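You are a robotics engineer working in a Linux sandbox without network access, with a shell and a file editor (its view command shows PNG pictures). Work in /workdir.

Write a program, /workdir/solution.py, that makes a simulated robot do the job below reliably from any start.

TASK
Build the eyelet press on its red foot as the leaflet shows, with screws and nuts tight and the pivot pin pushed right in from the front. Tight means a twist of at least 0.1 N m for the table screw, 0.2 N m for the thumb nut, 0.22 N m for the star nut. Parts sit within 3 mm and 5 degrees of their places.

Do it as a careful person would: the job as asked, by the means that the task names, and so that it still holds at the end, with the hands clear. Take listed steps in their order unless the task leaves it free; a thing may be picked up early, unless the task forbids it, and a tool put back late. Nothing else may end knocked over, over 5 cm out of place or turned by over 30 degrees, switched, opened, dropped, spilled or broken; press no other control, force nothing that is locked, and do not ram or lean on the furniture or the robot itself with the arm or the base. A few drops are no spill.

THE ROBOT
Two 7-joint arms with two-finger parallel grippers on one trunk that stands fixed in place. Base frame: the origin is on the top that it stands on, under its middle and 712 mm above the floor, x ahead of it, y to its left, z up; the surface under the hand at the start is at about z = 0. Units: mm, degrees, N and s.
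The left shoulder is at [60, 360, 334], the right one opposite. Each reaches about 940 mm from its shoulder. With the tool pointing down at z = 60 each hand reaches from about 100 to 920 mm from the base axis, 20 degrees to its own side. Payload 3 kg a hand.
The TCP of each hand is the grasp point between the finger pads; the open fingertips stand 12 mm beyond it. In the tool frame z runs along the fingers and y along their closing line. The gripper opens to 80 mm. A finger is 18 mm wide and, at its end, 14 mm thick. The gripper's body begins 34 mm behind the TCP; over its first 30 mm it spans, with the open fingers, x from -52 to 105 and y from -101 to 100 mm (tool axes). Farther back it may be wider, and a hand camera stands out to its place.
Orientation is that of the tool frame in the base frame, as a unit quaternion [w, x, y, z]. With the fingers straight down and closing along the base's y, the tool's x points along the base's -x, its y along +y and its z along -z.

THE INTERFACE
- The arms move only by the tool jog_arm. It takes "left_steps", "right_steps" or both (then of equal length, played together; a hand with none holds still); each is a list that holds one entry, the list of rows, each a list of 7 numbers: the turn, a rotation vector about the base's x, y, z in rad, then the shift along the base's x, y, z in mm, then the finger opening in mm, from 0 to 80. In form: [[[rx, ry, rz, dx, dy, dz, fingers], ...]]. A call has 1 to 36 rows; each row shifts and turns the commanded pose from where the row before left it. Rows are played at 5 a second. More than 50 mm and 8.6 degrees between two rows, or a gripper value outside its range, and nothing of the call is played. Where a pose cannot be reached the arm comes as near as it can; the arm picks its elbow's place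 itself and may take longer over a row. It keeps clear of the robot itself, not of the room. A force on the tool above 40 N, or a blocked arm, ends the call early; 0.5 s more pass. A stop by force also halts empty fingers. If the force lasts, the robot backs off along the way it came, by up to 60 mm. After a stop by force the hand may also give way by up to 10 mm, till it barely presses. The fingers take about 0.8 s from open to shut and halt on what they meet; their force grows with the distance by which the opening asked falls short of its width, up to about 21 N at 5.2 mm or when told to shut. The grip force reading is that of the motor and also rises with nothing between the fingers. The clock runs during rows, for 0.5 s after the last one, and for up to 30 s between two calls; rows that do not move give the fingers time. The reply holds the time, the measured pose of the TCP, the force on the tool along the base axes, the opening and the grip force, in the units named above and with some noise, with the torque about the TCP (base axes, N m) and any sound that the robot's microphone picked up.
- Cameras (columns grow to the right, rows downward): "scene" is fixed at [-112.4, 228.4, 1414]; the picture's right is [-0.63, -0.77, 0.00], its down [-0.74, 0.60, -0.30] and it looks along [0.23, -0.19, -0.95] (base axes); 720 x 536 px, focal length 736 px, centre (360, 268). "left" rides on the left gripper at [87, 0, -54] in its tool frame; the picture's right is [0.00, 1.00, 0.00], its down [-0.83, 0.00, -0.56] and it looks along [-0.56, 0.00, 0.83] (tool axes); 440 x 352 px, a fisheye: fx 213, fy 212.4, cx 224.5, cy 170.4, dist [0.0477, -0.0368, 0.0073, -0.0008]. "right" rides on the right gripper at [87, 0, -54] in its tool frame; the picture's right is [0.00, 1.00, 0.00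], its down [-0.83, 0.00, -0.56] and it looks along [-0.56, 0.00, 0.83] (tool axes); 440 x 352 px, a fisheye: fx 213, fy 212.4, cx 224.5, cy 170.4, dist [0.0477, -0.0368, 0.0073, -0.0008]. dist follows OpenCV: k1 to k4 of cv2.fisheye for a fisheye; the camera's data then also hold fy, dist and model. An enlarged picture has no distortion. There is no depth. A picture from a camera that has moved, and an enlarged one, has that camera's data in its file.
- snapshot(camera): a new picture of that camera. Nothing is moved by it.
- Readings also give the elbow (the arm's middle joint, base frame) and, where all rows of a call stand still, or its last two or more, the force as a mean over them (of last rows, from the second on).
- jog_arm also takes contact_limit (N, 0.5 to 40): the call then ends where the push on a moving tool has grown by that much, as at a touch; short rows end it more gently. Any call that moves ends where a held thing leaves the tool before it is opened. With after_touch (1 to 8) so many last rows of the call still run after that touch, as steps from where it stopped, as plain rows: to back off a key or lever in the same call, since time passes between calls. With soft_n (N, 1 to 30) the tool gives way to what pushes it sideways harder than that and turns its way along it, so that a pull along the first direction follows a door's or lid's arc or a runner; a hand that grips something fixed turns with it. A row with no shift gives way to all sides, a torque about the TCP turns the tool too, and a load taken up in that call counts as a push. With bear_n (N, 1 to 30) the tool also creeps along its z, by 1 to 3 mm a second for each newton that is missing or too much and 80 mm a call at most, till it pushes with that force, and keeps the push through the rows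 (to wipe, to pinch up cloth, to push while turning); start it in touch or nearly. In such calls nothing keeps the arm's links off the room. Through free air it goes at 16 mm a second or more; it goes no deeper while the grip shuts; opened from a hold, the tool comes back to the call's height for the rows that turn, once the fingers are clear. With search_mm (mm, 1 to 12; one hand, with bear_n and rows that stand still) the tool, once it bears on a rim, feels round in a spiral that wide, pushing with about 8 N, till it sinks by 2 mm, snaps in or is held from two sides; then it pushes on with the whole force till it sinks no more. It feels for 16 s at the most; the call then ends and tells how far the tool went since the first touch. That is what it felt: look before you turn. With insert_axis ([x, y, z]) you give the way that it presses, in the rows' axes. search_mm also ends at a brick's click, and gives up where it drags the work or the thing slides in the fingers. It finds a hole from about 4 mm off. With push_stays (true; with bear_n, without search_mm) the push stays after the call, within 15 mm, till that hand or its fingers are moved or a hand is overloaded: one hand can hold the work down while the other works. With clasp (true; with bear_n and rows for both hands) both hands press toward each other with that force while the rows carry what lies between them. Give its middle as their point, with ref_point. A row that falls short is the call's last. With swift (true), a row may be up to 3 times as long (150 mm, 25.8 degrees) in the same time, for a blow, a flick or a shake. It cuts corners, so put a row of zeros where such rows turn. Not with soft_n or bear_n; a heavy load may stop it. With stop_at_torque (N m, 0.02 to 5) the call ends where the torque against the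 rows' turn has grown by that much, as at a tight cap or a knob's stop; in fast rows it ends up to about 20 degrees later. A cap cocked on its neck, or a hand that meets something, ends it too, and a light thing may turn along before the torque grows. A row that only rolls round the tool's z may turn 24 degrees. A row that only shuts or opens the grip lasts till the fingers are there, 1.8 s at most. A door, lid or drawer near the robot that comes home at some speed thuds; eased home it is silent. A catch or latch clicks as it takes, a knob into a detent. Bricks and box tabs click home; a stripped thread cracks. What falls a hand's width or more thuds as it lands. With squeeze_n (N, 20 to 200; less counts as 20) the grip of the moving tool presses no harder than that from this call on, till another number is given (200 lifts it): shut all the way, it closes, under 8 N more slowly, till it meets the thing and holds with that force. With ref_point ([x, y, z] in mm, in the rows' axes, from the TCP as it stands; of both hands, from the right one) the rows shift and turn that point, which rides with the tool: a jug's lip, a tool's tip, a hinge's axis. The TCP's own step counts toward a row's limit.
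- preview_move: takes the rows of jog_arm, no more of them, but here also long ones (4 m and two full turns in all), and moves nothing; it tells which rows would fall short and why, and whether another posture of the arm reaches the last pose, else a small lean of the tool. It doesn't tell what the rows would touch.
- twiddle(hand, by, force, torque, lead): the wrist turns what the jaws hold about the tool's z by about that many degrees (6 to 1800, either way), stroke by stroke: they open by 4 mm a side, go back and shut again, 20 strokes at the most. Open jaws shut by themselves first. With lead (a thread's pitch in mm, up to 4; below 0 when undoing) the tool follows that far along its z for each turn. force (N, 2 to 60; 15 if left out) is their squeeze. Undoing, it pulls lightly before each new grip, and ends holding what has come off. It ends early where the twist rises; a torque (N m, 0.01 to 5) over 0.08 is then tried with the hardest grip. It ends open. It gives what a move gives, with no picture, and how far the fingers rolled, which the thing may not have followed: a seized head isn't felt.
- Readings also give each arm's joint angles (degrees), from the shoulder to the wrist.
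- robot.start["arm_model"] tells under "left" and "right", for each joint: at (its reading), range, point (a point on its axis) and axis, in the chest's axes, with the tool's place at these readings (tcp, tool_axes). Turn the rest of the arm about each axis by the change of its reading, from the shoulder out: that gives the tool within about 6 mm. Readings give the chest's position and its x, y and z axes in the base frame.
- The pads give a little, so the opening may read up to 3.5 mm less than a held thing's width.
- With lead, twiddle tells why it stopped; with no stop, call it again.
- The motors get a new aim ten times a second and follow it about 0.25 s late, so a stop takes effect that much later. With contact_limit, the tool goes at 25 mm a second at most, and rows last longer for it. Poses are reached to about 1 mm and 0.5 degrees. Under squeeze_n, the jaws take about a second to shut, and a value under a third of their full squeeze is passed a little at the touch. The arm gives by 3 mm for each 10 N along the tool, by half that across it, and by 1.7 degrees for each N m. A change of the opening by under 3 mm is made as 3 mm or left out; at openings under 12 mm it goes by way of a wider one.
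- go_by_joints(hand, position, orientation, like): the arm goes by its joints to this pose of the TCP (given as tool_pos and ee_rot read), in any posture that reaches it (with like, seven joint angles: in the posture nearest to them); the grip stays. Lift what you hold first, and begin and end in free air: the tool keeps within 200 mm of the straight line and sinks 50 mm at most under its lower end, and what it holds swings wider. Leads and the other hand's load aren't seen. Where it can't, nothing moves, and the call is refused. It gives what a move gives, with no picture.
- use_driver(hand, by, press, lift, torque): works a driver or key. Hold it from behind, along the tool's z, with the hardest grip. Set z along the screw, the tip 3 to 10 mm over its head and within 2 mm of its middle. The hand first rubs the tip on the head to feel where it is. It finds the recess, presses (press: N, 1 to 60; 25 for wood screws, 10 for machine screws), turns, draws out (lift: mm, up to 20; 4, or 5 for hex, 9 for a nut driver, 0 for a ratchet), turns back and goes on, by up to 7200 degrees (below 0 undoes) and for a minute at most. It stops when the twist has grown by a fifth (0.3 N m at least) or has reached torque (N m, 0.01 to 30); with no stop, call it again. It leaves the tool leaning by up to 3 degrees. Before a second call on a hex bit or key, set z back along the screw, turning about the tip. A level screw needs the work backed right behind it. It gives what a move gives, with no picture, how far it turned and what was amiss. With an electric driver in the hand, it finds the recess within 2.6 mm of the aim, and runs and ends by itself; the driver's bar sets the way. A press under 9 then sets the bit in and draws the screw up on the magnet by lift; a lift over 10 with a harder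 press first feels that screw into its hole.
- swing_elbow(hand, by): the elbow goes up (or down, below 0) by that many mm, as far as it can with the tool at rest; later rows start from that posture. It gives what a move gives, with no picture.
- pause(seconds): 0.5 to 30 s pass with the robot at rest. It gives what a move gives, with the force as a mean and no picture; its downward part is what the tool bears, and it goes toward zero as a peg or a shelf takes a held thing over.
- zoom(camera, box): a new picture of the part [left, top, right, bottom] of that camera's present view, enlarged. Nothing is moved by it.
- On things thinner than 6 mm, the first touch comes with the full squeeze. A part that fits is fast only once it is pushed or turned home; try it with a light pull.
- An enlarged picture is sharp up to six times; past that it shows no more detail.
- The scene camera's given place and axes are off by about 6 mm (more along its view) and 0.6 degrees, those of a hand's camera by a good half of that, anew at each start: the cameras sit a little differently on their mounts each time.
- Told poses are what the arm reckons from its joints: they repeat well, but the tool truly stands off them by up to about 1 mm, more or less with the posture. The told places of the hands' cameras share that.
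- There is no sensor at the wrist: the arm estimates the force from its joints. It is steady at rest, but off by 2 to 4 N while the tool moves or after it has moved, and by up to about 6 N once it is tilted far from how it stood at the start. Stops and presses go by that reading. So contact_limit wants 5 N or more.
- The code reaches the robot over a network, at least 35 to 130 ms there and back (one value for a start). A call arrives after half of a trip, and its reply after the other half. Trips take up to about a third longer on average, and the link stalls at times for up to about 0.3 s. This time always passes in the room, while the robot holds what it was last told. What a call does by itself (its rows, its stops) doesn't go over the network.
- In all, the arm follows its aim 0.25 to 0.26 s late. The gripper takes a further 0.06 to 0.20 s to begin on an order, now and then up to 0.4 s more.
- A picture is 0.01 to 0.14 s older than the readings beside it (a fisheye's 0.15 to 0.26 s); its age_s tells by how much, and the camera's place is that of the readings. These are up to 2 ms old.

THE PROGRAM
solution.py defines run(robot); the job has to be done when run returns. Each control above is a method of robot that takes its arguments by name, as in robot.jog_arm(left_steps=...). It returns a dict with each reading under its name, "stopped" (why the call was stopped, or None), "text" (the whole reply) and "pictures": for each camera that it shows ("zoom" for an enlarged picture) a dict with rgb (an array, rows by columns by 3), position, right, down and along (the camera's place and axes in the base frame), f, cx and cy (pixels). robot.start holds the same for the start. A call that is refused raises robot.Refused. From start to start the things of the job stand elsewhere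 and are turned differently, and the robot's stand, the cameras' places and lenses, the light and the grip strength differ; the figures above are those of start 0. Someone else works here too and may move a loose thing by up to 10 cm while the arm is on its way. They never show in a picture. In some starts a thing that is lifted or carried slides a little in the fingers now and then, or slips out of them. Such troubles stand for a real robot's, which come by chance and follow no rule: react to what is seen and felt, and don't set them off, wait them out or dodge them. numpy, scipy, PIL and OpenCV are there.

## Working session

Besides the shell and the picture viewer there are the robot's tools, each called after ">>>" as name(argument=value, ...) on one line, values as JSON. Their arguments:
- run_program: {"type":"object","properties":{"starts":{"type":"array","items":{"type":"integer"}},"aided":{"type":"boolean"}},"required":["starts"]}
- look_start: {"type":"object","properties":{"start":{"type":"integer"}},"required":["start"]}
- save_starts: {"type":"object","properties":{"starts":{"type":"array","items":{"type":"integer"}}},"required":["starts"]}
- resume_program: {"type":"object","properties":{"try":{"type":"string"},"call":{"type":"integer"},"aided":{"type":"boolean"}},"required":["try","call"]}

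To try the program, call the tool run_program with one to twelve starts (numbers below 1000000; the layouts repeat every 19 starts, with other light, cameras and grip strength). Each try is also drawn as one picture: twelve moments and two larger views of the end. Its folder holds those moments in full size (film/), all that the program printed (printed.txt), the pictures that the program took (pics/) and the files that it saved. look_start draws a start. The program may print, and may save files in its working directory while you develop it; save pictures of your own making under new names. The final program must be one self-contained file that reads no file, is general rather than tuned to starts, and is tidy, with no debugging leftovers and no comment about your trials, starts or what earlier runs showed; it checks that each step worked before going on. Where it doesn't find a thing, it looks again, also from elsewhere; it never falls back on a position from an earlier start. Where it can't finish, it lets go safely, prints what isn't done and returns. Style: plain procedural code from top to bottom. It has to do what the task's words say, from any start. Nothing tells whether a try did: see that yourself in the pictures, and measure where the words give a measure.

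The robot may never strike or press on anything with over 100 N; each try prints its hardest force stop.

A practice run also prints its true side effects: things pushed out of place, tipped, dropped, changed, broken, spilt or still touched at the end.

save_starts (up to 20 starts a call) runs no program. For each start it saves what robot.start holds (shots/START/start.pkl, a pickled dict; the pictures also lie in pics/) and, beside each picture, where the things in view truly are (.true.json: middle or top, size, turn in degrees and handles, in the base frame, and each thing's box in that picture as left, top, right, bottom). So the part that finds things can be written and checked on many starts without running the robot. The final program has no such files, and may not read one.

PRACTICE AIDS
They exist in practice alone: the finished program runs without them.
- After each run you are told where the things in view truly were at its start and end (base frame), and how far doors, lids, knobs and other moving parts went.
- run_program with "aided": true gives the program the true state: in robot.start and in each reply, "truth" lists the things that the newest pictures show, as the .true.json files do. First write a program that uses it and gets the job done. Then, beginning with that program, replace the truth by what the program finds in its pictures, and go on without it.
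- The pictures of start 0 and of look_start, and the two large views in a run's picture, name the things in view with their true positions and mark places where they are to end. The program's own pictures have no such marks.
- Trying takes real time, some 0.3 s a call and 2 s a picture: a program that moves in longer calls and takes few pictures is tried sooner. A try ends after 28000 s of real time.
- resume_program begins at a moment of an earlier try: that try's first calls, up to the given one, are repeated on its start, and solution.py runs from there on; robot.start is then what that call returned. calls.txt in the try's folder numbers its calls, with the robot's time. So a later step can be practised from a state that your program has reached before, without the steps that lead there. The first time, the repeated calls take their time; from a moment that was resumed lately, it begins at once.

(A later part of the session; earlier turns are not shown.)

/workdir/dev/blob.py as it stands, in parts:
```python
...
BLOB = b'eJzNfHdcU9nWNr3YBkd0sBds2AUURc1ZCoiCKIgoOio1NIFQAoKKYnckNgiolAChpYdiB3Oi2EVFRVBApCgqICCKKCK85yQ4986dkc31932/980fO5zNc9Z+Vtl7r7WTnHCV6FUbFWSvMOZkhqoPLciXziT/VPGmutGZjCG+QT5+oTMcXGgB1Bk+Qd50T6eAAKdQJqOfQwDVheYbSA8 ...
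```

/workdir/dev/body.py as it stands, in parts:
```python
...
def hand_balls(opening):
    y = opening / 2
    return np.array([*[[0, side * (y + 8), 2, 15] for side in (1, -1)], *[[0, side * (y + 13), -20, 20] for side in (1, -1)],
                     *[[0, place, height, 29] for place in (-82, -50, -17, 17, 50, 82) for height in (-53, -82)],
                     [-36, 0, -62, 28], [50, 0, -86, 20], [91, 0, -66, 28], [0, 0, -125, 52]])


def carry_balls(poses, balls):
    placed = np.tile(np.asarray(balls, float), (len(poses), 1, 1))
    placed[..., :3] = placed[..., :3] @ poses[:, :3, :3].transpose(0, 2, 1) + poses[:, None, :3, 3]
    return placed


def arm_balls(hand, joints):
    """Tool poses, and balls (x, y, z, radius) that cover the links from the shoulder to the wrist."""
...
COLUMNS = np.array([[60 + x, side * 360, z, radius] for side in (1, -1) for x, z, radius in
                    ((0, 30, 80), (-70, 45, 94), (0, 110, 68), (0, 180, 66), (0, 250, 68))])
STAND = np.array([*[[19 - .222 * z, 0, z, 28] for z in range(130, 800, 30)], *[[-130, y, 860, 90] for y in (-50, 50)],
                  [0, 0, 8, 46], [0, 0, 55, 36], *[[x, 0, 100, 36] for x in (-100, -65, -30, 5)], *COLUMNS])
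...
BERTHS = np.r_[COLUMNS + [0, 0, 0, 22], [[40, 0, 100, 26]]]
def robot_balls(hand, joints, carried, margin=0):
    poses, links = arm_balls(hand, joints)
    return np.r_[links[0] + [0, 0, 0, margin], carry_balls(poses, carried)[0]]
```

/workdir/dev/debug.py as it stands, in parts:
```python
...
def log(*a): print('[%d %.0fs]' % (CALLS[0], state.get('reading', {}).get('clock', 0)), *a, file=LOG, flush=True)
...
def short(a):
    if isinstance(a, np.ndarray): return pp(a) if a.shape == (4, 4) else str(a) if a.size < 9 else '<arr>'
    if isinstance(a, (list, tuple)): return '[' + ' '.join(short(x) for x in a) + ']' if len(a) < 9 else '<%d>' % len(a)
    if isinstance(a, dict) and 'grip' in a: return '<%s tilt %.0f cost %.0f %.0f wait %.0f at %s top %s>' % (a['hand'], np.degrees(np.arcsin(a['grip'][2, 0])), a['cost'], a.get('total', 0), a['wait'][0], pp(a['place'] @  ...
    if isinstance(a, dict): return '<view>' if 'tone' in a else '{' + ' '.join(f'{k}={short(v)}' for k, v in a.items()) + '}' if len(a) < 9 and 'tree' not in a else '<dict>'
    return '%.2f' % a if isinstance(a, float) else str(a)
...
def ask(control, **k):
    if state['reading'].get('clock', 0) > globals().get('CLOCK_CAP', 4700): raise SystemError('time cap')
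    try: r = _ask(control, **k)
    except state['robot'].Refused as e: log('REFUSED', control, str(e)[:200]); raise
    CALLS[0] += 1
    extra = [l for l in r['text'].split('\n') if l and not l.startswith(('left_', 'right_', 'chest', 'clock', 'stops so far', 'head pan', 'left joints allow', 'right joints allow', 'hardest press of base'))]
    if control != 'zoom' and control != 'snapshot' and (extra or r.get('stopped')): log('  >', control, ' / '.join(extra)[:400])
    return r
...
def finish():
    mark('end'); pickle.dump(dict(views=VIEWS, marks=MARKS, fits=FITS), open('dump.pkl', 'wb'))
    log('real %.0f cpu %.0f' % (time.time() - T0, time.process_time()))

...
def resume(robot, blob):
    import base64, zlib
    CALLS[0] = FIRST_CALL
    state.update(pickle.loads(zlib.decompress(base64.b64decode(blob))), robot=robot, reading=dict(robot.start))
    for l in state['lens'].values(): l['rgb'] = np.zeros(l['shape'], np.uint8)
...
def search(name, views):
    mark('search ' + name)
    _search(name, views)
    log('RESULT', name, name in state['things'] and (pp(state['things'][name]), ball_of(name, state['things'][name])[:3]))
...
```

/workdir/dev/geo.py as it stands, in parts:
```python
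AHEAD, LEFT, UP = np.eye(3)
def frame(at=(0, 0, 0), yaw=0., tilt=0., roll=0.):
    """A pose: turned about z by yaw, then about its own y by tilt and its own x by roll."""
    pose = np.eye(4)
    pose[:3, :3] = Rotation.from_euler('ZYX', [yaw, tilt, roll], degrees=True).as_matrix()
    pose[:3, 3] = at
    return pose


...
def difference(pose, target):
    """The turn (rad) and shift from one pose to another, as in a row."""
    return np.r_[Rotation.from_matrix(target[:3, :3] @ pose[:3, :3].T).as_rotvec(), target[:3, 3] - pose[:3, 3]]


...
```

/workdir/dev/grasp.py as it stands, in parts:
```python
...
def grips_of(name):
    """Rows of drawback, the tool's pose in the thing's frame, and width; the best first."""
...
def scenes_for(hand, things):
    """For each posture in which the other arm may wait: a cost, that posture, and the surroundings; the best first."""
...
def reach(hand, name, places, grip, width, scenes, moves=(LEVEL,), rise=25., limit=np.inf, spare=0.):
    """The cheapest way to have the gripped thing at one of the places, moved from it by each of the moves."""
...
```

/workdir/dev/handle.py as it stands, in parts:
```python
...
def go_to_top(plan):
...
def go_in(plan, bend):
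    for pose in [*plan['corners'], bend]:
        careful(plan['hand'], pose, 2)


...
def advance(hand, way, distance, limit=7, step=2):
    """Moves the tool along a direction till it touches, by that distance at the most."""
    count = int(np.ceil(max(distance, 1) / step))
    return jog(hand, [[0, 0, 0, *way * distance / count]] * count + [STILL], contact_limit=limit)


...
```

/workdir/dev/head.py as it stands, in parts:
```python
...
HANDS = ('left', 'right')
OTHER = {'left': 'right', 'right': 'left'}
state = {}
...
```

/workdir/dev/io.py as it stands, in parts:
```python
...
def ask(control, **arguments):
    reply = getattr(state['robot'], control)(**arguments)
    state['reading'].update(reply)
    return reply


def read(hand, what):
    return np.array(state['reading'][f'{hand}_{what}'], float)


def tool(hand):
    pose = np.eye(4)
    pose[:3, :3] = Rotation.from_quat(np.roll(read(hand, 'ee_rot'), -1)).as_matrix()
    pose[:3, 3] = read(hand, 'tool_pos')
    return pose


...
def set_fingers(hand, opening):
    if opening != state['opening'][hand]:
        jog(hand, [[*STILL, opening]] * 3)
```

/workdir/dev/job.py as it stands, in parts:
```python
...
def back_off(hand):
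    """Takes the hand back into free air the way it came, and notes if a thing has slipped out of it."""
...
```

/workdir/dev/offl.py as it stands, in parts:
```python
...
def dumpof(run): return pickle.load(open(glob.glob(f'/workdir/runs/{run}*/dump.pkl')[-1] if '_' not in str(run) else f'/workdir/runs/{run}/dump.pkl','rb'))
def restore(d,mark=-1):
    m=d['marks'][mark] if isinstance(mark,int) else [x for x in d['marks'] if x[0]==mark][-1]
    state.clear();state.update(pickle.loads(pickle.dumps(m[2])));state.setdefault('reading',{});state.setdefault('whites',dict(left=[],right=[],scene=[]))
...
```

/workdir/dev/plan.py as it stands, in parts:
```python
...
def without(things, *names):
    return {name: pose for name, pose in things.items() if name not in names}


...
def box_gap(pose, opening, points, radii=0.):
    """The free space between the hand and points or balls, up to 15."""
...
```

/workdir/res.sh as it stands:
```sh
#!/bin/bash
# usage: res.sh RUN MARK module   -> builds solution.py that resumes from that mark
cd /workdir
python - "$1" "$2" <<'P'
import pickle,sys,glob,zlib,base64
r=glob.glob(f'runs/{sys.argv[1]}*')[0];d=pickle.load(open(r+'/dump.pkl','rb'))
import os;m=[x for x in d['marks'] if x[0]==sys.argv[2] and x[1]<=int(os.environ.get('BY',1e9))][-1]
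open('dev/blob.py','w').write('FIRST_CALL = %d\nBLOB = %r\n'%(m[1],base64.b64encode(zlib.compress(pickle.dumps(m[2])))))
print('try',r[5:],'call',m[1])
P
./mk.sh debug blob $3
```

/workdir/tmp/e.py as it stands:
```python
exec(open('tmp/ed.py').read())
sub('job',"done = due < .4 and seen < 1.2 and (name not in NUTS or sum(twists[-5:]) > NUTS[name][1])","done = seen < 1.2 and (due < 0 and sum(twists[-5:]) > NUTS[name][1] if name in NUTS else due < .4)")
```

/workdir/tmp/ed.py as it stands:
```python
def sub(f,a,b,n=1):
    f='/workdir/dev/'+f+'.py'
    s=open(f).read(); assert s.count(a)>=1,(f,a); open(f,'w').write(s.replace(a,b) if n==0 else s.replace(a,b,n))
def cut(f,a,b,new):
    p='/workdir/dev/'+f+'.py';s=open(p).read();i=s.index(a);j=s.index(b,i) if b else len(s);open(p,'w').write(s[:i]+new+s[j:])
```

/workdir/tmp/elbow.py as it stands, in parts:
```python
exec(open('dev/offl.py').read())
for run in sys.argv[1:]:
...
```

```bash
cd /workdir && python - <<'P'
exec(open('tmp/ed.py').read())
sub('debug',"log('REFUSED', control, str(e)[:200]); raise","log('REFUSED', control, str(e)[:200], k.get('hand'), np.round(k.get('like', 0)), *[read(h, 'joint angles').round() for h in HANDS]); raise")
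sub('debug',"    return r\ndef make_view","    if 'robot' in ' '.join(extra) or 'at its end' in ' '.join(extra): log('JOINTS', 'left' if 'left_steps' in k else 'right', *[read(h, 'joint angles').tolist() for h in HANDS])\n    return r\ndef make_view")
P
cat > dev/e15.py <<'P'
def run(robot):
    resume(robot, BLOB)
    try:
        name = 'star'; things = state['things']
        for hand in HANDS:
            for tilt, yaws in ((-30, (-120, -90, -150)), (-15, (-120, -150)), (-45, (-120,)), (30, (60, 0)), (45, (60, 0, 120)), (50, (60, 0, 120))):
                for yaw in yaws:
                    _, grip, width = [r for r in grips_of(name) if abs(np.degrees(np.arcsin(r[1][2, 0])) - tilt) < 1][0]
                    place = frame(things[name][:3, 3], yaw)
                    keep = BERTHS.copy(); BERTHS[:, 3] -= 22
                    plan = reach(hand, name, [(0, place)], grip, 44, scenes_for(hand, without(things, name)))
                    BERTHS[:] = keep
                    if not plan: print(hand, tilt, yaw, 'no plan'); continue
                    log('PROBE', short(plan), plan['joints']); got = ''
                    try:
                        set_fingers(hand, 52.); go_to_top(plan); got = 'top'; go_in(plan, plan['bend']); got = 'bend'
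                        r = ask('preview_move', **{hand + '_steps': [[[0, 0, 0, 0, 0, -25, 52]]]})
                        advance(hand, -UP, tool(hand)[2, 3] - (place @ grip)[2, 3])
                    except Trouble as e: got += ' ' + str(e)[:40]
                    d = difference(tool(hand), place @ grip)
                    print(hand, tilt, yaw, 'cost %.0f wait %.0f' % (plan['cost'], plan['wait'][0]), got, d[3:].round(1), np.degrees(d[:3]).round(1))
                    log('REACHED', hand, *[read(h, 'joint angles').tolist() for h in HANDS])
                    back_off(hand)
    except Exception: log(traceback.format_exc()); print(traceback.format_exc())
    finish()
P
./res.sh 042_start103 "take_stock parts" e15
```

```text
try 042_start103 call 214
2365 /workdir/solution.py
```

>>> resume_program(try="042_start103", call=214)

```text
start 103: the program ran to its end; ended at 579 s after 114 calls; force stops 0; side effects: none; picture: runs/049_start103/film.png
truly, at the start (base frame, mm): press table middle [310.0, 91.0, 4.0], turned -88.0 degrees; eyelet anvil middle [283.0, -328.0, 25.0], turned -100.0 degrees; edge guide middle [84.0, 234.0, 9.0], turned -166.0 degrees; spacer tube middle [120.0, 71.0, 30.0], turned 157.0 degrees; press arm middle [437.0, 140.0, 39.0], turned 179.0 degrees; clamp collar middle [152.0, 130.0, 4.0], turned 36.0 degrees; return spring middle [234.0, 88.0, 13.0], turned 89.0 degrees; press ram middle [410.0, -387.0, 52.0], turned -84.0 degrees; press lever middle [359.0, -507.0, 11.0], turned -6.0 degrees; pivot pin middle [314.0, -394.0, 20.0], turned -84.0 degrees; table screw middle [394.0, -243.0, 19.0], turned -84.0 degrees; table screw middle [399.0, -285.0, 19.0], turned -84.0 degrees; thumb nut middle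 [204.0, -245.0, 8.0], turned -73.0 degrees; star nut middle [114.0, -251.0, 8.0], turned 114.0 degrees; desk fan plug middle [685.0, 130.0, 160.0], turned -90.0 degrees; leaflet middle [561.0, -178.0, 133.0], turned -92.0 degrees
truly, at the end (base frame, mm): press table middle [310.0, 91.0, 4.0], turned -88.0 degrees; eyelet anvil middle [283.0, -328.0, 25.0], turned -100.0 degrees; edge guide middle [84.0, 234.0, 9.0], turned -166.0 degrees; spacer tube middle [120.0, 71.0, 30.0], turned 157.0 degrees; press arm middle [437.0, 140.0, 39.0], turned 179.0 degrees; clamp collar middle [152.0, 130.0, 4.0], turned 36.0 degrees; return spring middle [234.0, 88.0, 13.0], turned 89.0 degrees; press ram middle [410.0, -387.0, 52.0], turned -84.0 degrees; press lever middle [359.0, -507.0, 11.0], turned -6.0 degrees; pivot pin middle [314.0, -394.0, 20.0], turned -84.0 degrees; table screw middle [394.0, -243.0, 19.0], turned -84.0 degrees; table screw middle [399.0, -285.0, 19.0], turned -84.0 degrees; thumb nut middle [204.0, -245.0, 8.0], turned -73.0 degrees; star nut middle [114.0, -251.0, 8.0], turned 114.0 degrees; cross screwdriver middle [221.0, -87.0, 15.0], turned -81.0 degrees; parts holder middle [351.0, -321.0, 18.0], turned -84.0 degrees
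truly, parts that move: desk fan vanes turns from 0 (shut) to 180 (open) degrees: 0 at the start, 0 to 0 on the way, 0 at the end
left -30 -120 cost 9 wait -80 top the left hand fell short [ -0.2  -9.3 -40.4] [-0.   0.   0.2]
left -30 -90 cost 11 wait -80 top the left hand fell short [ -9.6  -9.3 -29. ] [ 0.1  0.1 -0. ]
left -30 -150 cost 25 wait -80 top the left hand fell short [-11.6 -10.9 -24.7] [-0.4  0.1 -0. ]
left -15 -120 cost 45 wait 30 top the left hand fell short [-17.1 -17.6 -62.4] [-0.2  0.1 -0. ]
left -15 -150 cost 29 wait 30 top the left hand fell short [-19.7 -19.7 -34.4] [-0.3  0.   0.1]
left -45 -120 no plan
left 30 60 no plan
left 30 0 no plan
left 45 60 cost 14 wait 30 top the left hand fell short [ -6.3  -0.3 -31. ] [-0.  -0.3  0.2]
left 45 0 no plan
left 45 120 no plan
left 50 60 cost 4 wait 30 bend [  0.2  -0.6 -26.3] [-0.2  0.   0. ]
left 50 0 no plan
left 50 120 no plan
right -30 -120 cost 56 wait -45 top the right hand fell short [ -0.9 -42.3 -41.3] [ 0.4 -0.2 -0.1]
right -30 -90 cost 69 wait -45 top the right hand fell short [-44.9 -45.5 -50.9] [-0.1 -0.   0.2]
right -30 -150 cost 70 wait -45 top the right hand fell short [-83.4  -0.3 -58.8] [ 0.1  0.  -0. ]
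right -15 -120 cost 91 wait -45 top the right hand fell short [-119.9   -1.1  -75.9] [ 0.6 -0.6 -0. ]
right -15 -150 cost 84 wait -45  no free way for the right arm [-167.4   -1.8  -94.5] [  0.4  -0.7 -30. ]
right -45 -120 no plan
right 30 60 no plan
right 30 0 no plan
right 45 60 cost 21 wait -45 top the right hand fell short [ -2.5  -3.4 -30.7] [-0.1 -0.3 -0.1]
right 45 0 no plan
right 45 120 no plan
right 50 60 cost 12 wait -45 bend [  1.7  -1.3 -24.9] [-0.1 -0.4  0. ]
right 50 0 no plan
right 50 120 no plan
```

```bash
cd /workdir && grep -A6 "PROBE <left tilt 50" runs/049_start103/log.txt | cut -c1-420; cat > tmp/probe.py <<'P'
exec(open('dev/offl.py').read())
import re
d=dumpof(sys.argv[1]);restore(d);last=None
for l in open(f'runs/{sys.argv[1]}/log.txt'):
    if 'PROBE' in l: print(l[l.index('<'):][:100])
    m=re.search(r'(JOINTS) (\w+) (\[.*?\]) (\[.*?\])',l)
    if m and 'PROBE' in (last or ''):
        h=m[2];q=dict(left=np.array(eval(m[3])),right=np.array(eval(m[4])))
        P,B=arm_balls(h,q[h]);P=P[0];B=B[0];O=robot_balls(OTHER[h],q[OTHER[h]],hand_balls(80))
        def near(A,C):
            G=np.linalg.norm(A[:,None,:3]-C[:,:3],axis=2)-A[:,3:]-C[:,3];i,j=np.unravel_index(G.argmin(),G.shape);return '%.0f(%d,%d)'%(G.min(),i,j)
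        H=carry_balls(P[None],hand_balls(52))[0]
        print('   ',q[h].round(),'box-col',[round(box_gap(P,52,c[None,:3],c[3:]+30)+30) for c in COLUMNS[5:]],'hand-col',near(H,COLUMNS[5:]),'link-col',near(B[7:],COLUMNS),'link-mast',near(B[7:],STAND[:-10]),'link-other',near(B[7:],O),'self',near(np.r_[B[14:],H],B[:6]))
        last=None
    if 'PROBE' in l: last=l
P
python tmp/probe.py 049_start103
```

```text
[266 390s] PROBE <left tilt 50 cost 4 0 wait 30 at (116.5 -247.3 21.4 | 60.0 50.0 -0.0) top [ 171. -192.  163.]> [ 83.43  14.15  -9.36 133.04 100.99  35.7   45.  ]
[270 400s]   > preview_move left hand would fall short: row 1 (row 1: the arm would meet the robot's body; short by 25.0 mm and 0.0 degrees; no clear posture reaches the last pose from here; it does with the tool turned by [-13.0, -1.0, 8.0] degrees about the base axes)
[270 400s] JOINTS left [87.3, 35.1, -5.9, 118.9, 118.4, 34.9, 33.0] [28.9, -29.9, 0.7, 114.9, 0.5, 95.1, -0.3]
[271 403s] REACHED left [87.3, 35.1, -5.9, 118.9, 118.4, 34.9, 33.0] [28.9, -29.9, 0.7, 114.9, 0.5, 95.1, -0.3]
[272 410s] PROBE <right tilt -30 cost 56 0 wait -45 at (113.5 -252.5 21.4 | -120.0 -30.0 0.0) top [114.   7. 150.]> [ 147.69   13.4   -69.45  140.26   22.03   66.86 -179.  ]
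[282 440s]   > jog_arm right hand out of reach, approached as far as the arm can: row 12 (row 12: joint 4, 7 at its end (1 is at the shoulder); short by 5.0 mm and 0.0 degrees)
[282 440s] JOINTS right [-43.4, -30.1, -1.1, 115.1, -0.4, 95.0, 0.6] [-3.0, -29.8, 91.1, 173.8, 51.9, 54.0, -208.9]
<left tilt -30 cost 9 0 wait -80 at (113.5 -252.5 21.4 | -120.0 -30.0 0.0) top [ 114. -175.  163.]> 
    [ 56.  37.  33. 124.  48.   0. -89.] box-col [37, 45, 38, 45, 45] hand-col 34(16,2) link-col 73(8,9) link-mast 77(9,3) link-other 63(8,2) self 309(2,0)
<left tilt -30 cost 11 0 wait -80 at (113.5 -252.5 21.4 | -90.0 -30.0 -0.0) top [297. -69. 150.]> [ 
    [  60.   40.   15.  112. -111.   -0.   90.] box-col [26, 33, 37, 45, 45] hand-col 26(1,0) link-col 83(12,8) link-mast 116(10,3) link-other 95(11,2) self 274(0,5)
<left tilt -30 cost 25 0 wait -80 at (113.5 -252.5 21.4 | -150.0 -30.0 0.0) top [ 149. -217.  146.]>
    [ 42.  44.  38. 119.  12.  18. -92.] box-col [26, 45, 38, 45, 45] hand-col 26(0,0) link-col 83(12,8) link-mast 128(8,3) link-other 68(8,2) self 308(0,5)
<left tilt -15 cost 45 0 wait 30 at (113.5 -252.5 20.2 | -120.0 -15.0 0.0) top [ 168. -198.  162.]> 
    [ 60.  31.  21. 124.  -3.  16. -40.] box-col [45, 45, 41, 45, 45] hand-col 34(16,3) link-col 62(12,9) link-mast 74(8,4) link-other 44(11,2) self 289(0,5)
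<left tilt -15 cost 29 0 wait 30 at (113.5 -252.5 20.2 | -150.0 -15.0 0.0) top [297. -69. 149.]> [  
    [ 50.  38.  30. 119.  -9.  24. -68.] box-col [39, 45, 36, 45, 45] hand-col 35(16,2) link-col 62(12,8) link-mast 101(8,4) link-other 56(8,2) self 294(0,5)
<left tilt 45 cost 14 0 wait 30 at (113.5 -252.5 21.6 | 60.0 45.0 0.0) top [ 224. -253.  213.]> [ 56
    [ 62.  38.  22. 115. 107.  17.  34.] box-col [32, 45, 28, 17, 45] hand-col 13(18,3) link-col 67(8,9) link-mast 131(9,3) link-other 40(8,2) self 337(3,5)
<left tilt 50 cost 4 0 wait 30 at (116.5 -247.3 21.4 | 60.0 50.0 -0.0) top [ 171. -192.  163.]> [ 83
    [ 87.  35.  -6. 119. 118.  35.  33.] box-col [34, 45, 38, 29, 45] hand-col 26(18,3) link-col 87(8,9) link-mast 73(0,13) link-other 60(8,2) self 334(0,5)
<right tilt -30 cost 56 0 wait -45 at (113.5 -252.5 21.4 | -120.0 -30.0 0.0) top [114.   7. 150.]> [
    [  -3.  -30.   91.  174.   52.   54. -209.] box-col [45, 45, 45, 45, 45] hand-col 66(0,0) link-col 84(9,9) link-mast 48(8,4) link-other 277(8,0) self 9(2,2)
<right tilt -30 cost 69 0 wait -45 at (113.5 -252.5 21.4 | -90.0 -30.0 -0.0) top [297. -69. 150.]> [
    [ -50.   16.  105.  173.  -43.   48. -172.] box-col [45, 45, 45, 45, 45] hand-col 75(1,0) link-col 58(8,9) link-mast 134(10,4) link-other 267(10,0) self -16(0,2)
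<right tilt -30 cost 70 0 wait -45 at (113.5 -252.5 21.4 | -150.0 -30.0 0.0) top [ 374. -253.  150.]
    [ 100.  -27.  -82.  174.  -37.   51. -149.] box-col [45, 45, 45, 45, 45] hand-col 82(16,3) link-col 70(8,9) link-mast 248(8,5) link-other 404(10,0) self -16(0,0)
<right tilt -15 cost 91 0 wait -45 at (113.5 -252.5 20.2 | -120.0 -15.0 0.0) top [ 374. -253.  149.]
    [-16. -99. 101. 174.  88. 102. 107.] box-col [45, 45, 45, 45, 45] hand-col 96(16,3) link-col 91(9,9) link-mast 38(5,4) link-other 288(7,0) self 11(2,2)
<right tilt -15 cost 84 0 wait -45 at (113.5 -252.5 20.2 | -150.0 -15.0 0.0) top [114.   7. 149.]> [
<right tilt 45 cost 21 0 wait -45 at (113.5 -252.5 21.6 | 60.0 45.0 0.0) top [ 170. -155.  160.]> [ 
    [ 62.   5.  -0. 172.   2.  47.  -0.] box-col [32, 45, 29, 18, 45] hand-col 14(18,3) link-col 83(9,9) link-mast 105(8,3) link-other 301(10,0) self 81(2,1)
<right tilt 50 cost 12 0 wait -45 at (116.5 -247.3 21.4 | 60.0 50.0 -0.0) top [ 185. -128.  162.]> [
    [ 59.  10.   2. 168.   2.  51.   0.] box-col [33, 45, 38, 30, 45] hand-col 27(18,3) link-col 103(9,9) link-mast 97(8,3) link-other 294(10,0) self 100(0,2)
```

```bash
cd /workdir && ls && wc -l dev/*.py && cat mk.sh
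```

```text
dev
dev_old2
dev_old3
dev_old4
dev_old5
dev_old6
dev_old7
dev_old8
f.sh
lg.sh
mk.sh
mont.py
pics
res.sh
runs
shots
solution.py
start0
tmp
     2 dev/blob.py
    46 dev/body.py
    10 dev/data.py
    92 dev/debug.py
   121 dev/drive.py
    42 dev/drop.py
    28 dev/e1.py
    22 dev/e10.py
    34 dev/e11.py
    19 dev/e12.py
    31 dev/e13.py
    14 dev/e14.py
    25 dev/e15.py
    33 dev/e2.py
    38 dev/e3.py
    29 dev/e4.py
    16 dev/e5.py
    13 dev/e6.py
    14 dev/e7.py
    16 dev/e8.py
    96 dev/e9.py
   144 dev/find.py
   112 dev/fit.py
    47 dev/geo.py
   230 dev/grasp.py
   308 dev/handle.py
    25 dev/head.py
    54 dev/io.py
   286 dev/job.py
    80 dev/kin.py
    89 dev/mod.py
    58 dev/off.py
    25 dev/offl.py
    15 dev/offsee.py
    82 dev/parts.py
   226 dev/plan.py
   120 dev/see.py
    10 dev/showshots.py
     1 dev/step.py
   240 dev/survey.py
     8 dev/t1.py
    10 dev/t2.py
    11 dev/watch.py
    75 dev/xlib.py
    44 dev/y.py
  3041 total
#!/bin/bash
# usage: mk.sh extra...   (modules appended after the final ones)
cd /workdir/dev
out=/workdir/solution.py; : > $out
first=1
for m in head geo kin mod parts fit see body io plan find survey grasp handle drive job "$@"; do
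  [ -f $m.py ] || continue
  [ $first = 1 ] || printf '\n\n' >> $out
  first=0; cat $m.py >> $out
done
python -c "exec(open('$out').read(),{'open':lambda *a:None})" && wc -l $out
```

```bash
cd /workdir && cat dev/body.py dev/io.py dev/plan.py
```

```text
def hand_boxes(opening):
    """The left half of a hand as boxes (low and high corners) in the tool frame: three of a finger, then the rest."""
    y = opening / 2
    return np.array([[[-10, y, -8], [10, y + 14, 12]], [[-10.5, y, -18], [10.5, y + 21, -8]],
                     [[-10.5, y, -34], [10.5, y + 27, -18]], [[-21, -102, -100], [21, 102, -33.3]],
                     [[-52, -17, -80], [-20, 17, -44]], [[20, -7, -100], [64, 7, -76]], [[64, -7, -95], [78, 7, -69]],
                     [[75, -15, -85], [107, 15, -47]], [[-44, -44, -160], [44, 44, -100]]])


def hand_balls(opening):
    y = opening / 2
    return np.array([*[[0, side * (y + 8), 2, 15] for side in (1, -1)], *[[0, side * (y + 13), -20, 20] for side in (1, -1)],
                     *[[0, place, height, 29] for place in (-82, -50, -17, 17, 50, 82) for height in (-53, -82)],
                     [-36, 0, -62, 28], [50, 0, -86, 20], [91, 0, -66, 28], [0, 0, -125, 52]])


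def carry_balls(poses, balls):
    placed = np.tile(np.asarray(balls, float), (len(poses), 1, 1))
    placed[..., :3] = placed[..., :3] @ poses[:, :3, :3].transpose(0, 2, 1) + poses[:, None, :3, 3]
    return placed


def arm_balls(hand, joints):
    """Tool poses, and balls (x, y, z, radius) that cover the links from the shoulder to the wrist."""
    poses, s = forward(hand, joints)
    shoulder, z = SHOULDER[hand] + 0 * s['top'], poses[:, :3, 2]
    balls = [(shoulder + way * s['axis2'], 82) for way in (-68, 0, 68)]
    balls += [(shoulder + way * s['upper'], 64) for way in (70, 140, 210, 270)]
    balls += [(s['elbow'] + way * s['axis4'], 64) for way in (-52, 0, 52)]
    balls += [(s['root'] + way * s['fore'] + aside * MIRROR[hand][0] * s['axis6'], radius) for way, aside, radius in
              ((60, 0, 64), (125, 5, 62), (190, 35, 56), (255, 66, 46), (320, 76, 46), (384, 76, 56), (384, 0, 58))]
    balls += [(s['knuckle'] + way * z, 54) for way in (-35, 10, 55)]
    return poses, np.stack([np.c_[centre, np.full(len(z), radius)] for centre, radius in balls], 1)


COLUMNS = np.array([[60 + x, side * 360, z, radius] for side in (1, -1) for x, z, radius in
                    ((0, 30, 80), (-70, 45, 94), (0, 110, 68), (0, 180, 66), (0, 250, 68))])
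STAND = np.array([*[[19 - .222 * z, 0, z, 28] for z in range(130, 800, 30)], *[[-130, y, 860, 90] for y in (-50, 50)],
                  [0, 0, 8, 46], [0, 0, 55, 36], *[[x, 0, 100, 36] for x in (-100, -65, -30, 5)], *COLUMNS])
# The robot keeps its hands some way off the arms' columns and the mast's clamp.
BERTHS = np.r_[COLUMNS + [0, 0, 0, 22], [[40, 0, 100, 26]]]


def robot_balls(hand, joints, carried, margin=0):
    poses, links = arm_balls(hand, joints)
    return np.r_[links[0] + [0, 0, 0, margin], carry_balls(poses, carried)[0]]
FLIP = np.diag([-1., 1, -1, 1])
STILL = [0.] * 6


def ask(control, **arguments):
    reply = getattr(state['robot'], control)(**arguments)
    state['reading'].update(reply)
    return reply


def read(hand, what):
    return np.array(state['reading'][f'{hand}_{what}'], float)


def tool(hand):
    pose = np.eye(4)
    pose[:3, :3] = Rotation.from_quat(np.roll(read(hand, 'ee_rot'), -1)).as_matrix()
    pose[:3, 3] = read(hand, 'tool_pos')
    return pose


def jog(hand, rows, **options):
    """Plays rows; those without an opening keep the last one. Gives the reason of a stop, if any."""
    full = []
    for row in rows:
        state['opening'][hand] = row[6] if len(row) > 6 else state['opening'][hand]
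        full.append([float(value) for value in (*row[:6], state['opening'][hand])])
    for index in range(0, len(full), 36):
        stopped = ask('jog_arm', **{hand + '_steps': [full[index:index + 36]]}, **options)['stopped']
        if stopped:
            return stopped
    return None


def glide(hand, target, step=25., rest=0, **options):
    """Moves the tool along a straight line."""
    change = difference(tool(hand), target)
    count = int(np.ceil(max(np.linalg.norm(change[3:]) / step, np.linalg.norm(change[:3]) / .12, 1)))
    return jog(hand, [change / count] * count + [STILL] * rest, **options)


def line_up(hand, target, within=.25, angle=.004):
    """Corrects the tool's pose in free air till it is at the target."""
    for _ in range(6):
        miss = difference(tool(hand), target)
        if np.linalg.norm(miss[3:] * [1, 1, .5]) < within and np.linalg.norm(miss[:3]) < angle:
            return
        if glide(hand, target, 4, rest=2, contact_limit=8):
            raise Trouble('the hand met something while lining up')


def set_fingers(hand, opening):
    if opening != state['opening'][hand]:
        jog(hand, [[*STILL, opening]] * 3)
BACK_WALL, SIDE_WALL_FROM_FAN, LEAST_SIDE_ROOM = 695., 440., 590.
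ARM_MARGIN = 25.
# How much wider than a thing the fingers open.
PLAY = 12.


def kind(name):
    return name.rstrip('12')


def model_of(name):
    return MODELS[kind(name)]


def seat_of(name):
    base, seat, _ = SEATS[name]
    return state['things'][base] @ seat


def ball_of(name, pose):
    return ball_round(carry(pose, model_of(name)['skin']))


def without(things, *names):
    return {name: pose for name, pose in things.items() if name not in names}


def points_of(things):
    return np.concatenate([np.zeros((0, 3))] + [carry(pose, model_of(name)['skin']) for name, pose in things.items()])


def lowest(name, pose):
    return points_of({name: pose})[:, 2].min()


def grounded(name, pose):
    """The pose, shifted so that the thing rests on the top with its middle over the origin."""
    return frame(-np.r_[ball_of(name, pose)[:2], lowest(name, pose)]) @ pose


def level_at(point, things):
    """The height of the top at this place, or of the plate that lies there."""
    points = points_of({name: things[name] for name in ('tray', 'foot', 'table') if name in things})
    return points[(np.linalg.norm((points - point)[:, :2], axis=1) < 4) & (points[:, 2] < 29), 2].max(initial=0).round(1)


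def thinned(points, gap):
    return points[np.unique(np.round(points / gap) @ [1, 1e3, 1e6], return_index=True)[1]]


def surroundings(things, others, floor=0.):
    """What an arm keeps clear of: things, walls, a level below it, the stand and the given balls of the other arm."""
    side = state['things']['fan'][1, 3] + SIDE_WALL_FROM_FAN if 'fan' in state['things'] else LEAST_SIDE_ROOM
    points = points_of(things)
    return dict(points=points, tree=cKDTree(np.r_[thinned(points, 6), [[0, 0, -1e3]]], leafsize=32), side=side,
                floor=floor, others=np.r_[STAND, BERTHS, others])


def other_arm(hand):
    return robot_balls(OTHER[hand], read(OTHER[hand], 'joint angles'), carried_balls(OTHER[hand]), ARM_MARGIN)


def ball_gaps(these, those):
    """Least gap between each row's balls and the others."""
    squares = (dot(these[..., :3], these[..., :3])[..., None] + dot(those[..., :3], those[..., :3])[..., None, :]
               - 2 * these[..., :3] @ np.swapaxes(those[..., :3], -1, -2))
    return (np.sqrt(np.maximum(squares, 0)) - these[..., 3:] - those[..., None, :, 3]).min((-1, -2))


def room_gaps(balls, around):
    x, y, z, radius = np.moveaxis(balls, -1, 0)
    nearest = around['tree'].query(balls[..., :3], distance_upper_bound=105)[0]
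    return (np.min([nearest, BACK_WALL - x, around['side'] - y, z - around['floor']], axis=0) - radius).min(-1)


def clearance(hand, joints, around, carried=None):
    """The free space round the arm in each posture; the hand and its load count if their balls are given."""
    poses, links = arm_balls(hand, joints)
    grip = carry_balls(poses, hand_balls(60) if carried is None else carried)
    outer = np.concatenate([links[:, 7:], grip], 1)
    counted = links[:, 7:] if carried is None else outer
    return np.min([room_gaps(counted, around), ball_gaps(counted, around['others']),
                   ball_gaps(outer[:, 9:], links[:, :6]), np.full(len(poses), 40)], axis=0)


def load_balls(name, hold):
    points = thinned(carry(hold, model_of(name)['skin']), 12)
    return np.c_[points, np.full(len(points), 8)]


def carried_balls(hand):
    balls = hand_balls(float(read(hand, 'width')))
    return np.r_[balls, load_balls(*state['held'][hand])] if hand in state['held'] else balls


def box_gap(pose, opening, points, radii=0.):
    """The free space between the hand and points or balls, up to 15."""
    local, radii, gap = (points - pose[:3, 3]) @ pose[:3, :3], radii + np.zeros(len(points)), 15.
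    near = (np.abs(local - [25, 0, -70]) - radii[:, None] < [100, 120, 105]).all(1)
    local, radii = local[near], radii[near]
    local[:, 1] = np.abs(local[:, 1])
    for low, high in hand_boxes(opening) if len(local) else ():
        outside = np.maximum(np.maximum(low - local, local - high), 0)
        gap = min(gap, (np.sqrt(dot(outside, outside)) - radii).min())
    return gap


def hand_heights(pose, opening):
    """The height of each of the hand's boxes over the top."""
    return pose[2, 3] + (hand_boxes(opening) * [pose[2, 0], -abs(pose[2, 1]), pose[2, 2]]).min(1).sum(1)


def hand_gap(pose, opening, balls):
    """The free space between the hand and the balls or the top; what lies under the fingertips doesn't count."""
    heights = hand_heights(pose, opening)
    if heights.min() < .5:
        return 0.
    balls = balls[balls[:, 2] + balls[:, 3] > min(heights[0] - .5, heights[1:].min() - 6)]
    return min(heights[3:].min(), box_gap(pose, opening, balls[:, :3], balls[:, 3]))


def hands_gap(*grips):
    """The free space between two hands, each given by its pose and its width, while either comes or goes open."""
    grid, gap = np.array(list(product(*[np.linspace(0, 1, count) for count in (5, 13, 5)]))), 15.
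    for ((pose, width), (other, wide)), back in product((grips, grips[::-1]), (0, 20, 50)):
        points = np.concatenate([low + grid * (high - low) for low, high in hand_boxes(wide)])
        gap = gap and min(gap, box_gap(pose @ frame((0, 0, -back)), width + PLAY, carry(other, np.r_[points, points * [1, -1, 1]])))
    return gap


def awkwardness(hand, joints):
    level = np.abs(forward(hand, joints)[1]['axis4'][:, 2])
    return 12 * level ** 2 + (joints[:, 2] / 60) ** 2 + (np.maximum(0, 22 - joint_room(joints)) / 6) ** 2


def posture_for(hand, poses, around, carried=None, near=None):
    """The cost and the joint angles (at the first pose) of the best posture that follows the poses freely."""
    chain = inverse(hand, poses[0])
    if not len(chain):
        return np.inf, None
    cost = awkwardness(hand, chain) + (0 if near is None else np.abs(chain - near).max(1) / 60)
    keep = np.argsort(cost)[:24:2]
    starts = chain = chain[keep]
    cost, gap = cost[keep], clearance(hand, starts, around, carried)
    worst = np.zeros(len(starts))
    for pose in poses[1:]:
        options = inverse(hand, pose)
        if not len(options):
            return np.inf, None
        jumps = np.linalg.norm(chain[:, None] - options, axis=2)
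        chain = options[jumps.argmin(1)]
        worst = np.maximum(worst, awkwardness(hand, chain) + np.maximum(0, jumps.min(1) - 50) / 5)
        gap = np.minimum(gap, clearance(hand, chain, around))
    cost = np.where(gap > 2, cost + worst + ((40 - gap) / 12) ** 2 + 4 * np.maximum(0, 12 - gap), np.inf)
    return cost.min(), starts[cost.argmin()]


def route(hand, goal, around):
    """Postures from the present one to the goal with free straight ways between them."""
    start, carried, chance = read(hand, 'joint angles'), carried_balls(hand), state['chance']
    ends = clearance(hand, np.array([start, goal]), around, carried)
    nodes = np.array([start, goal])
    for spread in (0, 10, 20, 35, 50):
        extra = start + chance.uniform(-.1, 1.1, (8 * spread, 1)).clip(0, 1) * (goal - start)
        extra = extra + spread * (chance.normal(size=extra.shape) * [1, .6, .6, .8, .6, .8, 1] - [0, .5, 0, .3, 0, 0, 0])
        extra = extra[joint_room(extra) > 6]
        if len(extra):
            nodes = np.r_[nodes[:2], extra[clearance(hand, extra, around, carried) > 32]]
        lengths = np.linalg.norm((nodes[:, None] - nodes) * [1, 1, 1, 1, .5, .5, .3], axis=2) + 15
        free = set()
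        for _ in range(120):
            before = dijkstra(lengths, indices=1, return_predecessors=True)[1]
            if before[0] < 0:
                break
            order = [0]
            while order[-1] != 1:
                order.append(before[order[-1]])
            for a, b in zip(order, order[1:]):
                if (a, b) not in free:
                    way = between(nodes[a], nodes[b], 4)
                    need = np.min([np.full(len(way), 22), *[gap - 3 + .3 * np.linalg.norm(way - end, axis=1)
                                                           for gap, end in zip(ends, (start, goal))]], axis=0)
                    if (clearance(hand, way, around, carried) < need).any():
                        lengths[a, b] = lengths[b, a] = 0
                        break
                    free.add((a, b))
            else:
                return nodes[order[1:]]
    raise Blocked(f'no free way for the {hand} arm')


def go_by_joints(hand, start, end, halvings=2):
    """One straight stretch between postures. If it is refused, its halves are tried, and at last rows along it."""
    poses = forward(hand, between(start, end, 2))[0]
    try:
        stopped = ask('go_by_joints', hand=hand, position=poses[-1][:3, 3].tolist(), like=end.tolist(),
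                      orientation=np.roll(Rotation.from_matrix(poses[-1][:3, :3]).as_quat(), 1).tolist())['stopped']
    except state['robot'].Refused:
        sunk = forward(hand, start)[1]['elbow'][0, 2] - read(hand, 'elbow')[2]
        if sunk > 20:
            ask('swing_elbow', hand=hand, by=float(sunk))
        if halvings:
            go_by_joints(hand, start, (start + end) / 2, halvings - 1)
            return go_by_joints(hand, (start + end) / 2, end, halvings - 1)
        stopped = any(glide(hand, pose, 5, contact_limit=15) for pose in poses[::-4][::-1])
    if stopped or not alike(tool(hand), poses[-1], 15, 6):
        raise Blocked(f'the {hand} arm was stopped on its way')


def travel(hand, goal, floor=100.):
    """Takes the arm through free air to a posture."""
    state['plans'].pop(hand, None)
    floor = min(floor, (carry_balls(tool(hand)[None], carried_balls(hand))[0] @ [0, 0, 1, -1]).min() - 12)
    for stop in route(hand, goal, surroundings(state['things'], other_arm(hand), floor)):
        start = read(hand, 'joint angles')
        if np.abs(stop - start).max() > 1:
            postures = np.linspace(start, stop, 1 + int(np.ceil((np.abs(stop - start) / [45, 45, 50, 50, 70, 70, 150]).max())))
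            for a, b in zip(postures, postures[1:]):
                go_by_joints(hand, a, b)


def rests(hand):
    """Postures in which an arm waits, high and folded."""
    around = surroundings(state['things'], np.zeros((0, 4)))
    options = np.array([[-turn, -30, 0, 115, 0, 95, 0] for turn in (45, 80, 0, -30)], float)
    return options[clearance(hand, options, around, hand_balls(80)) > 30]
```

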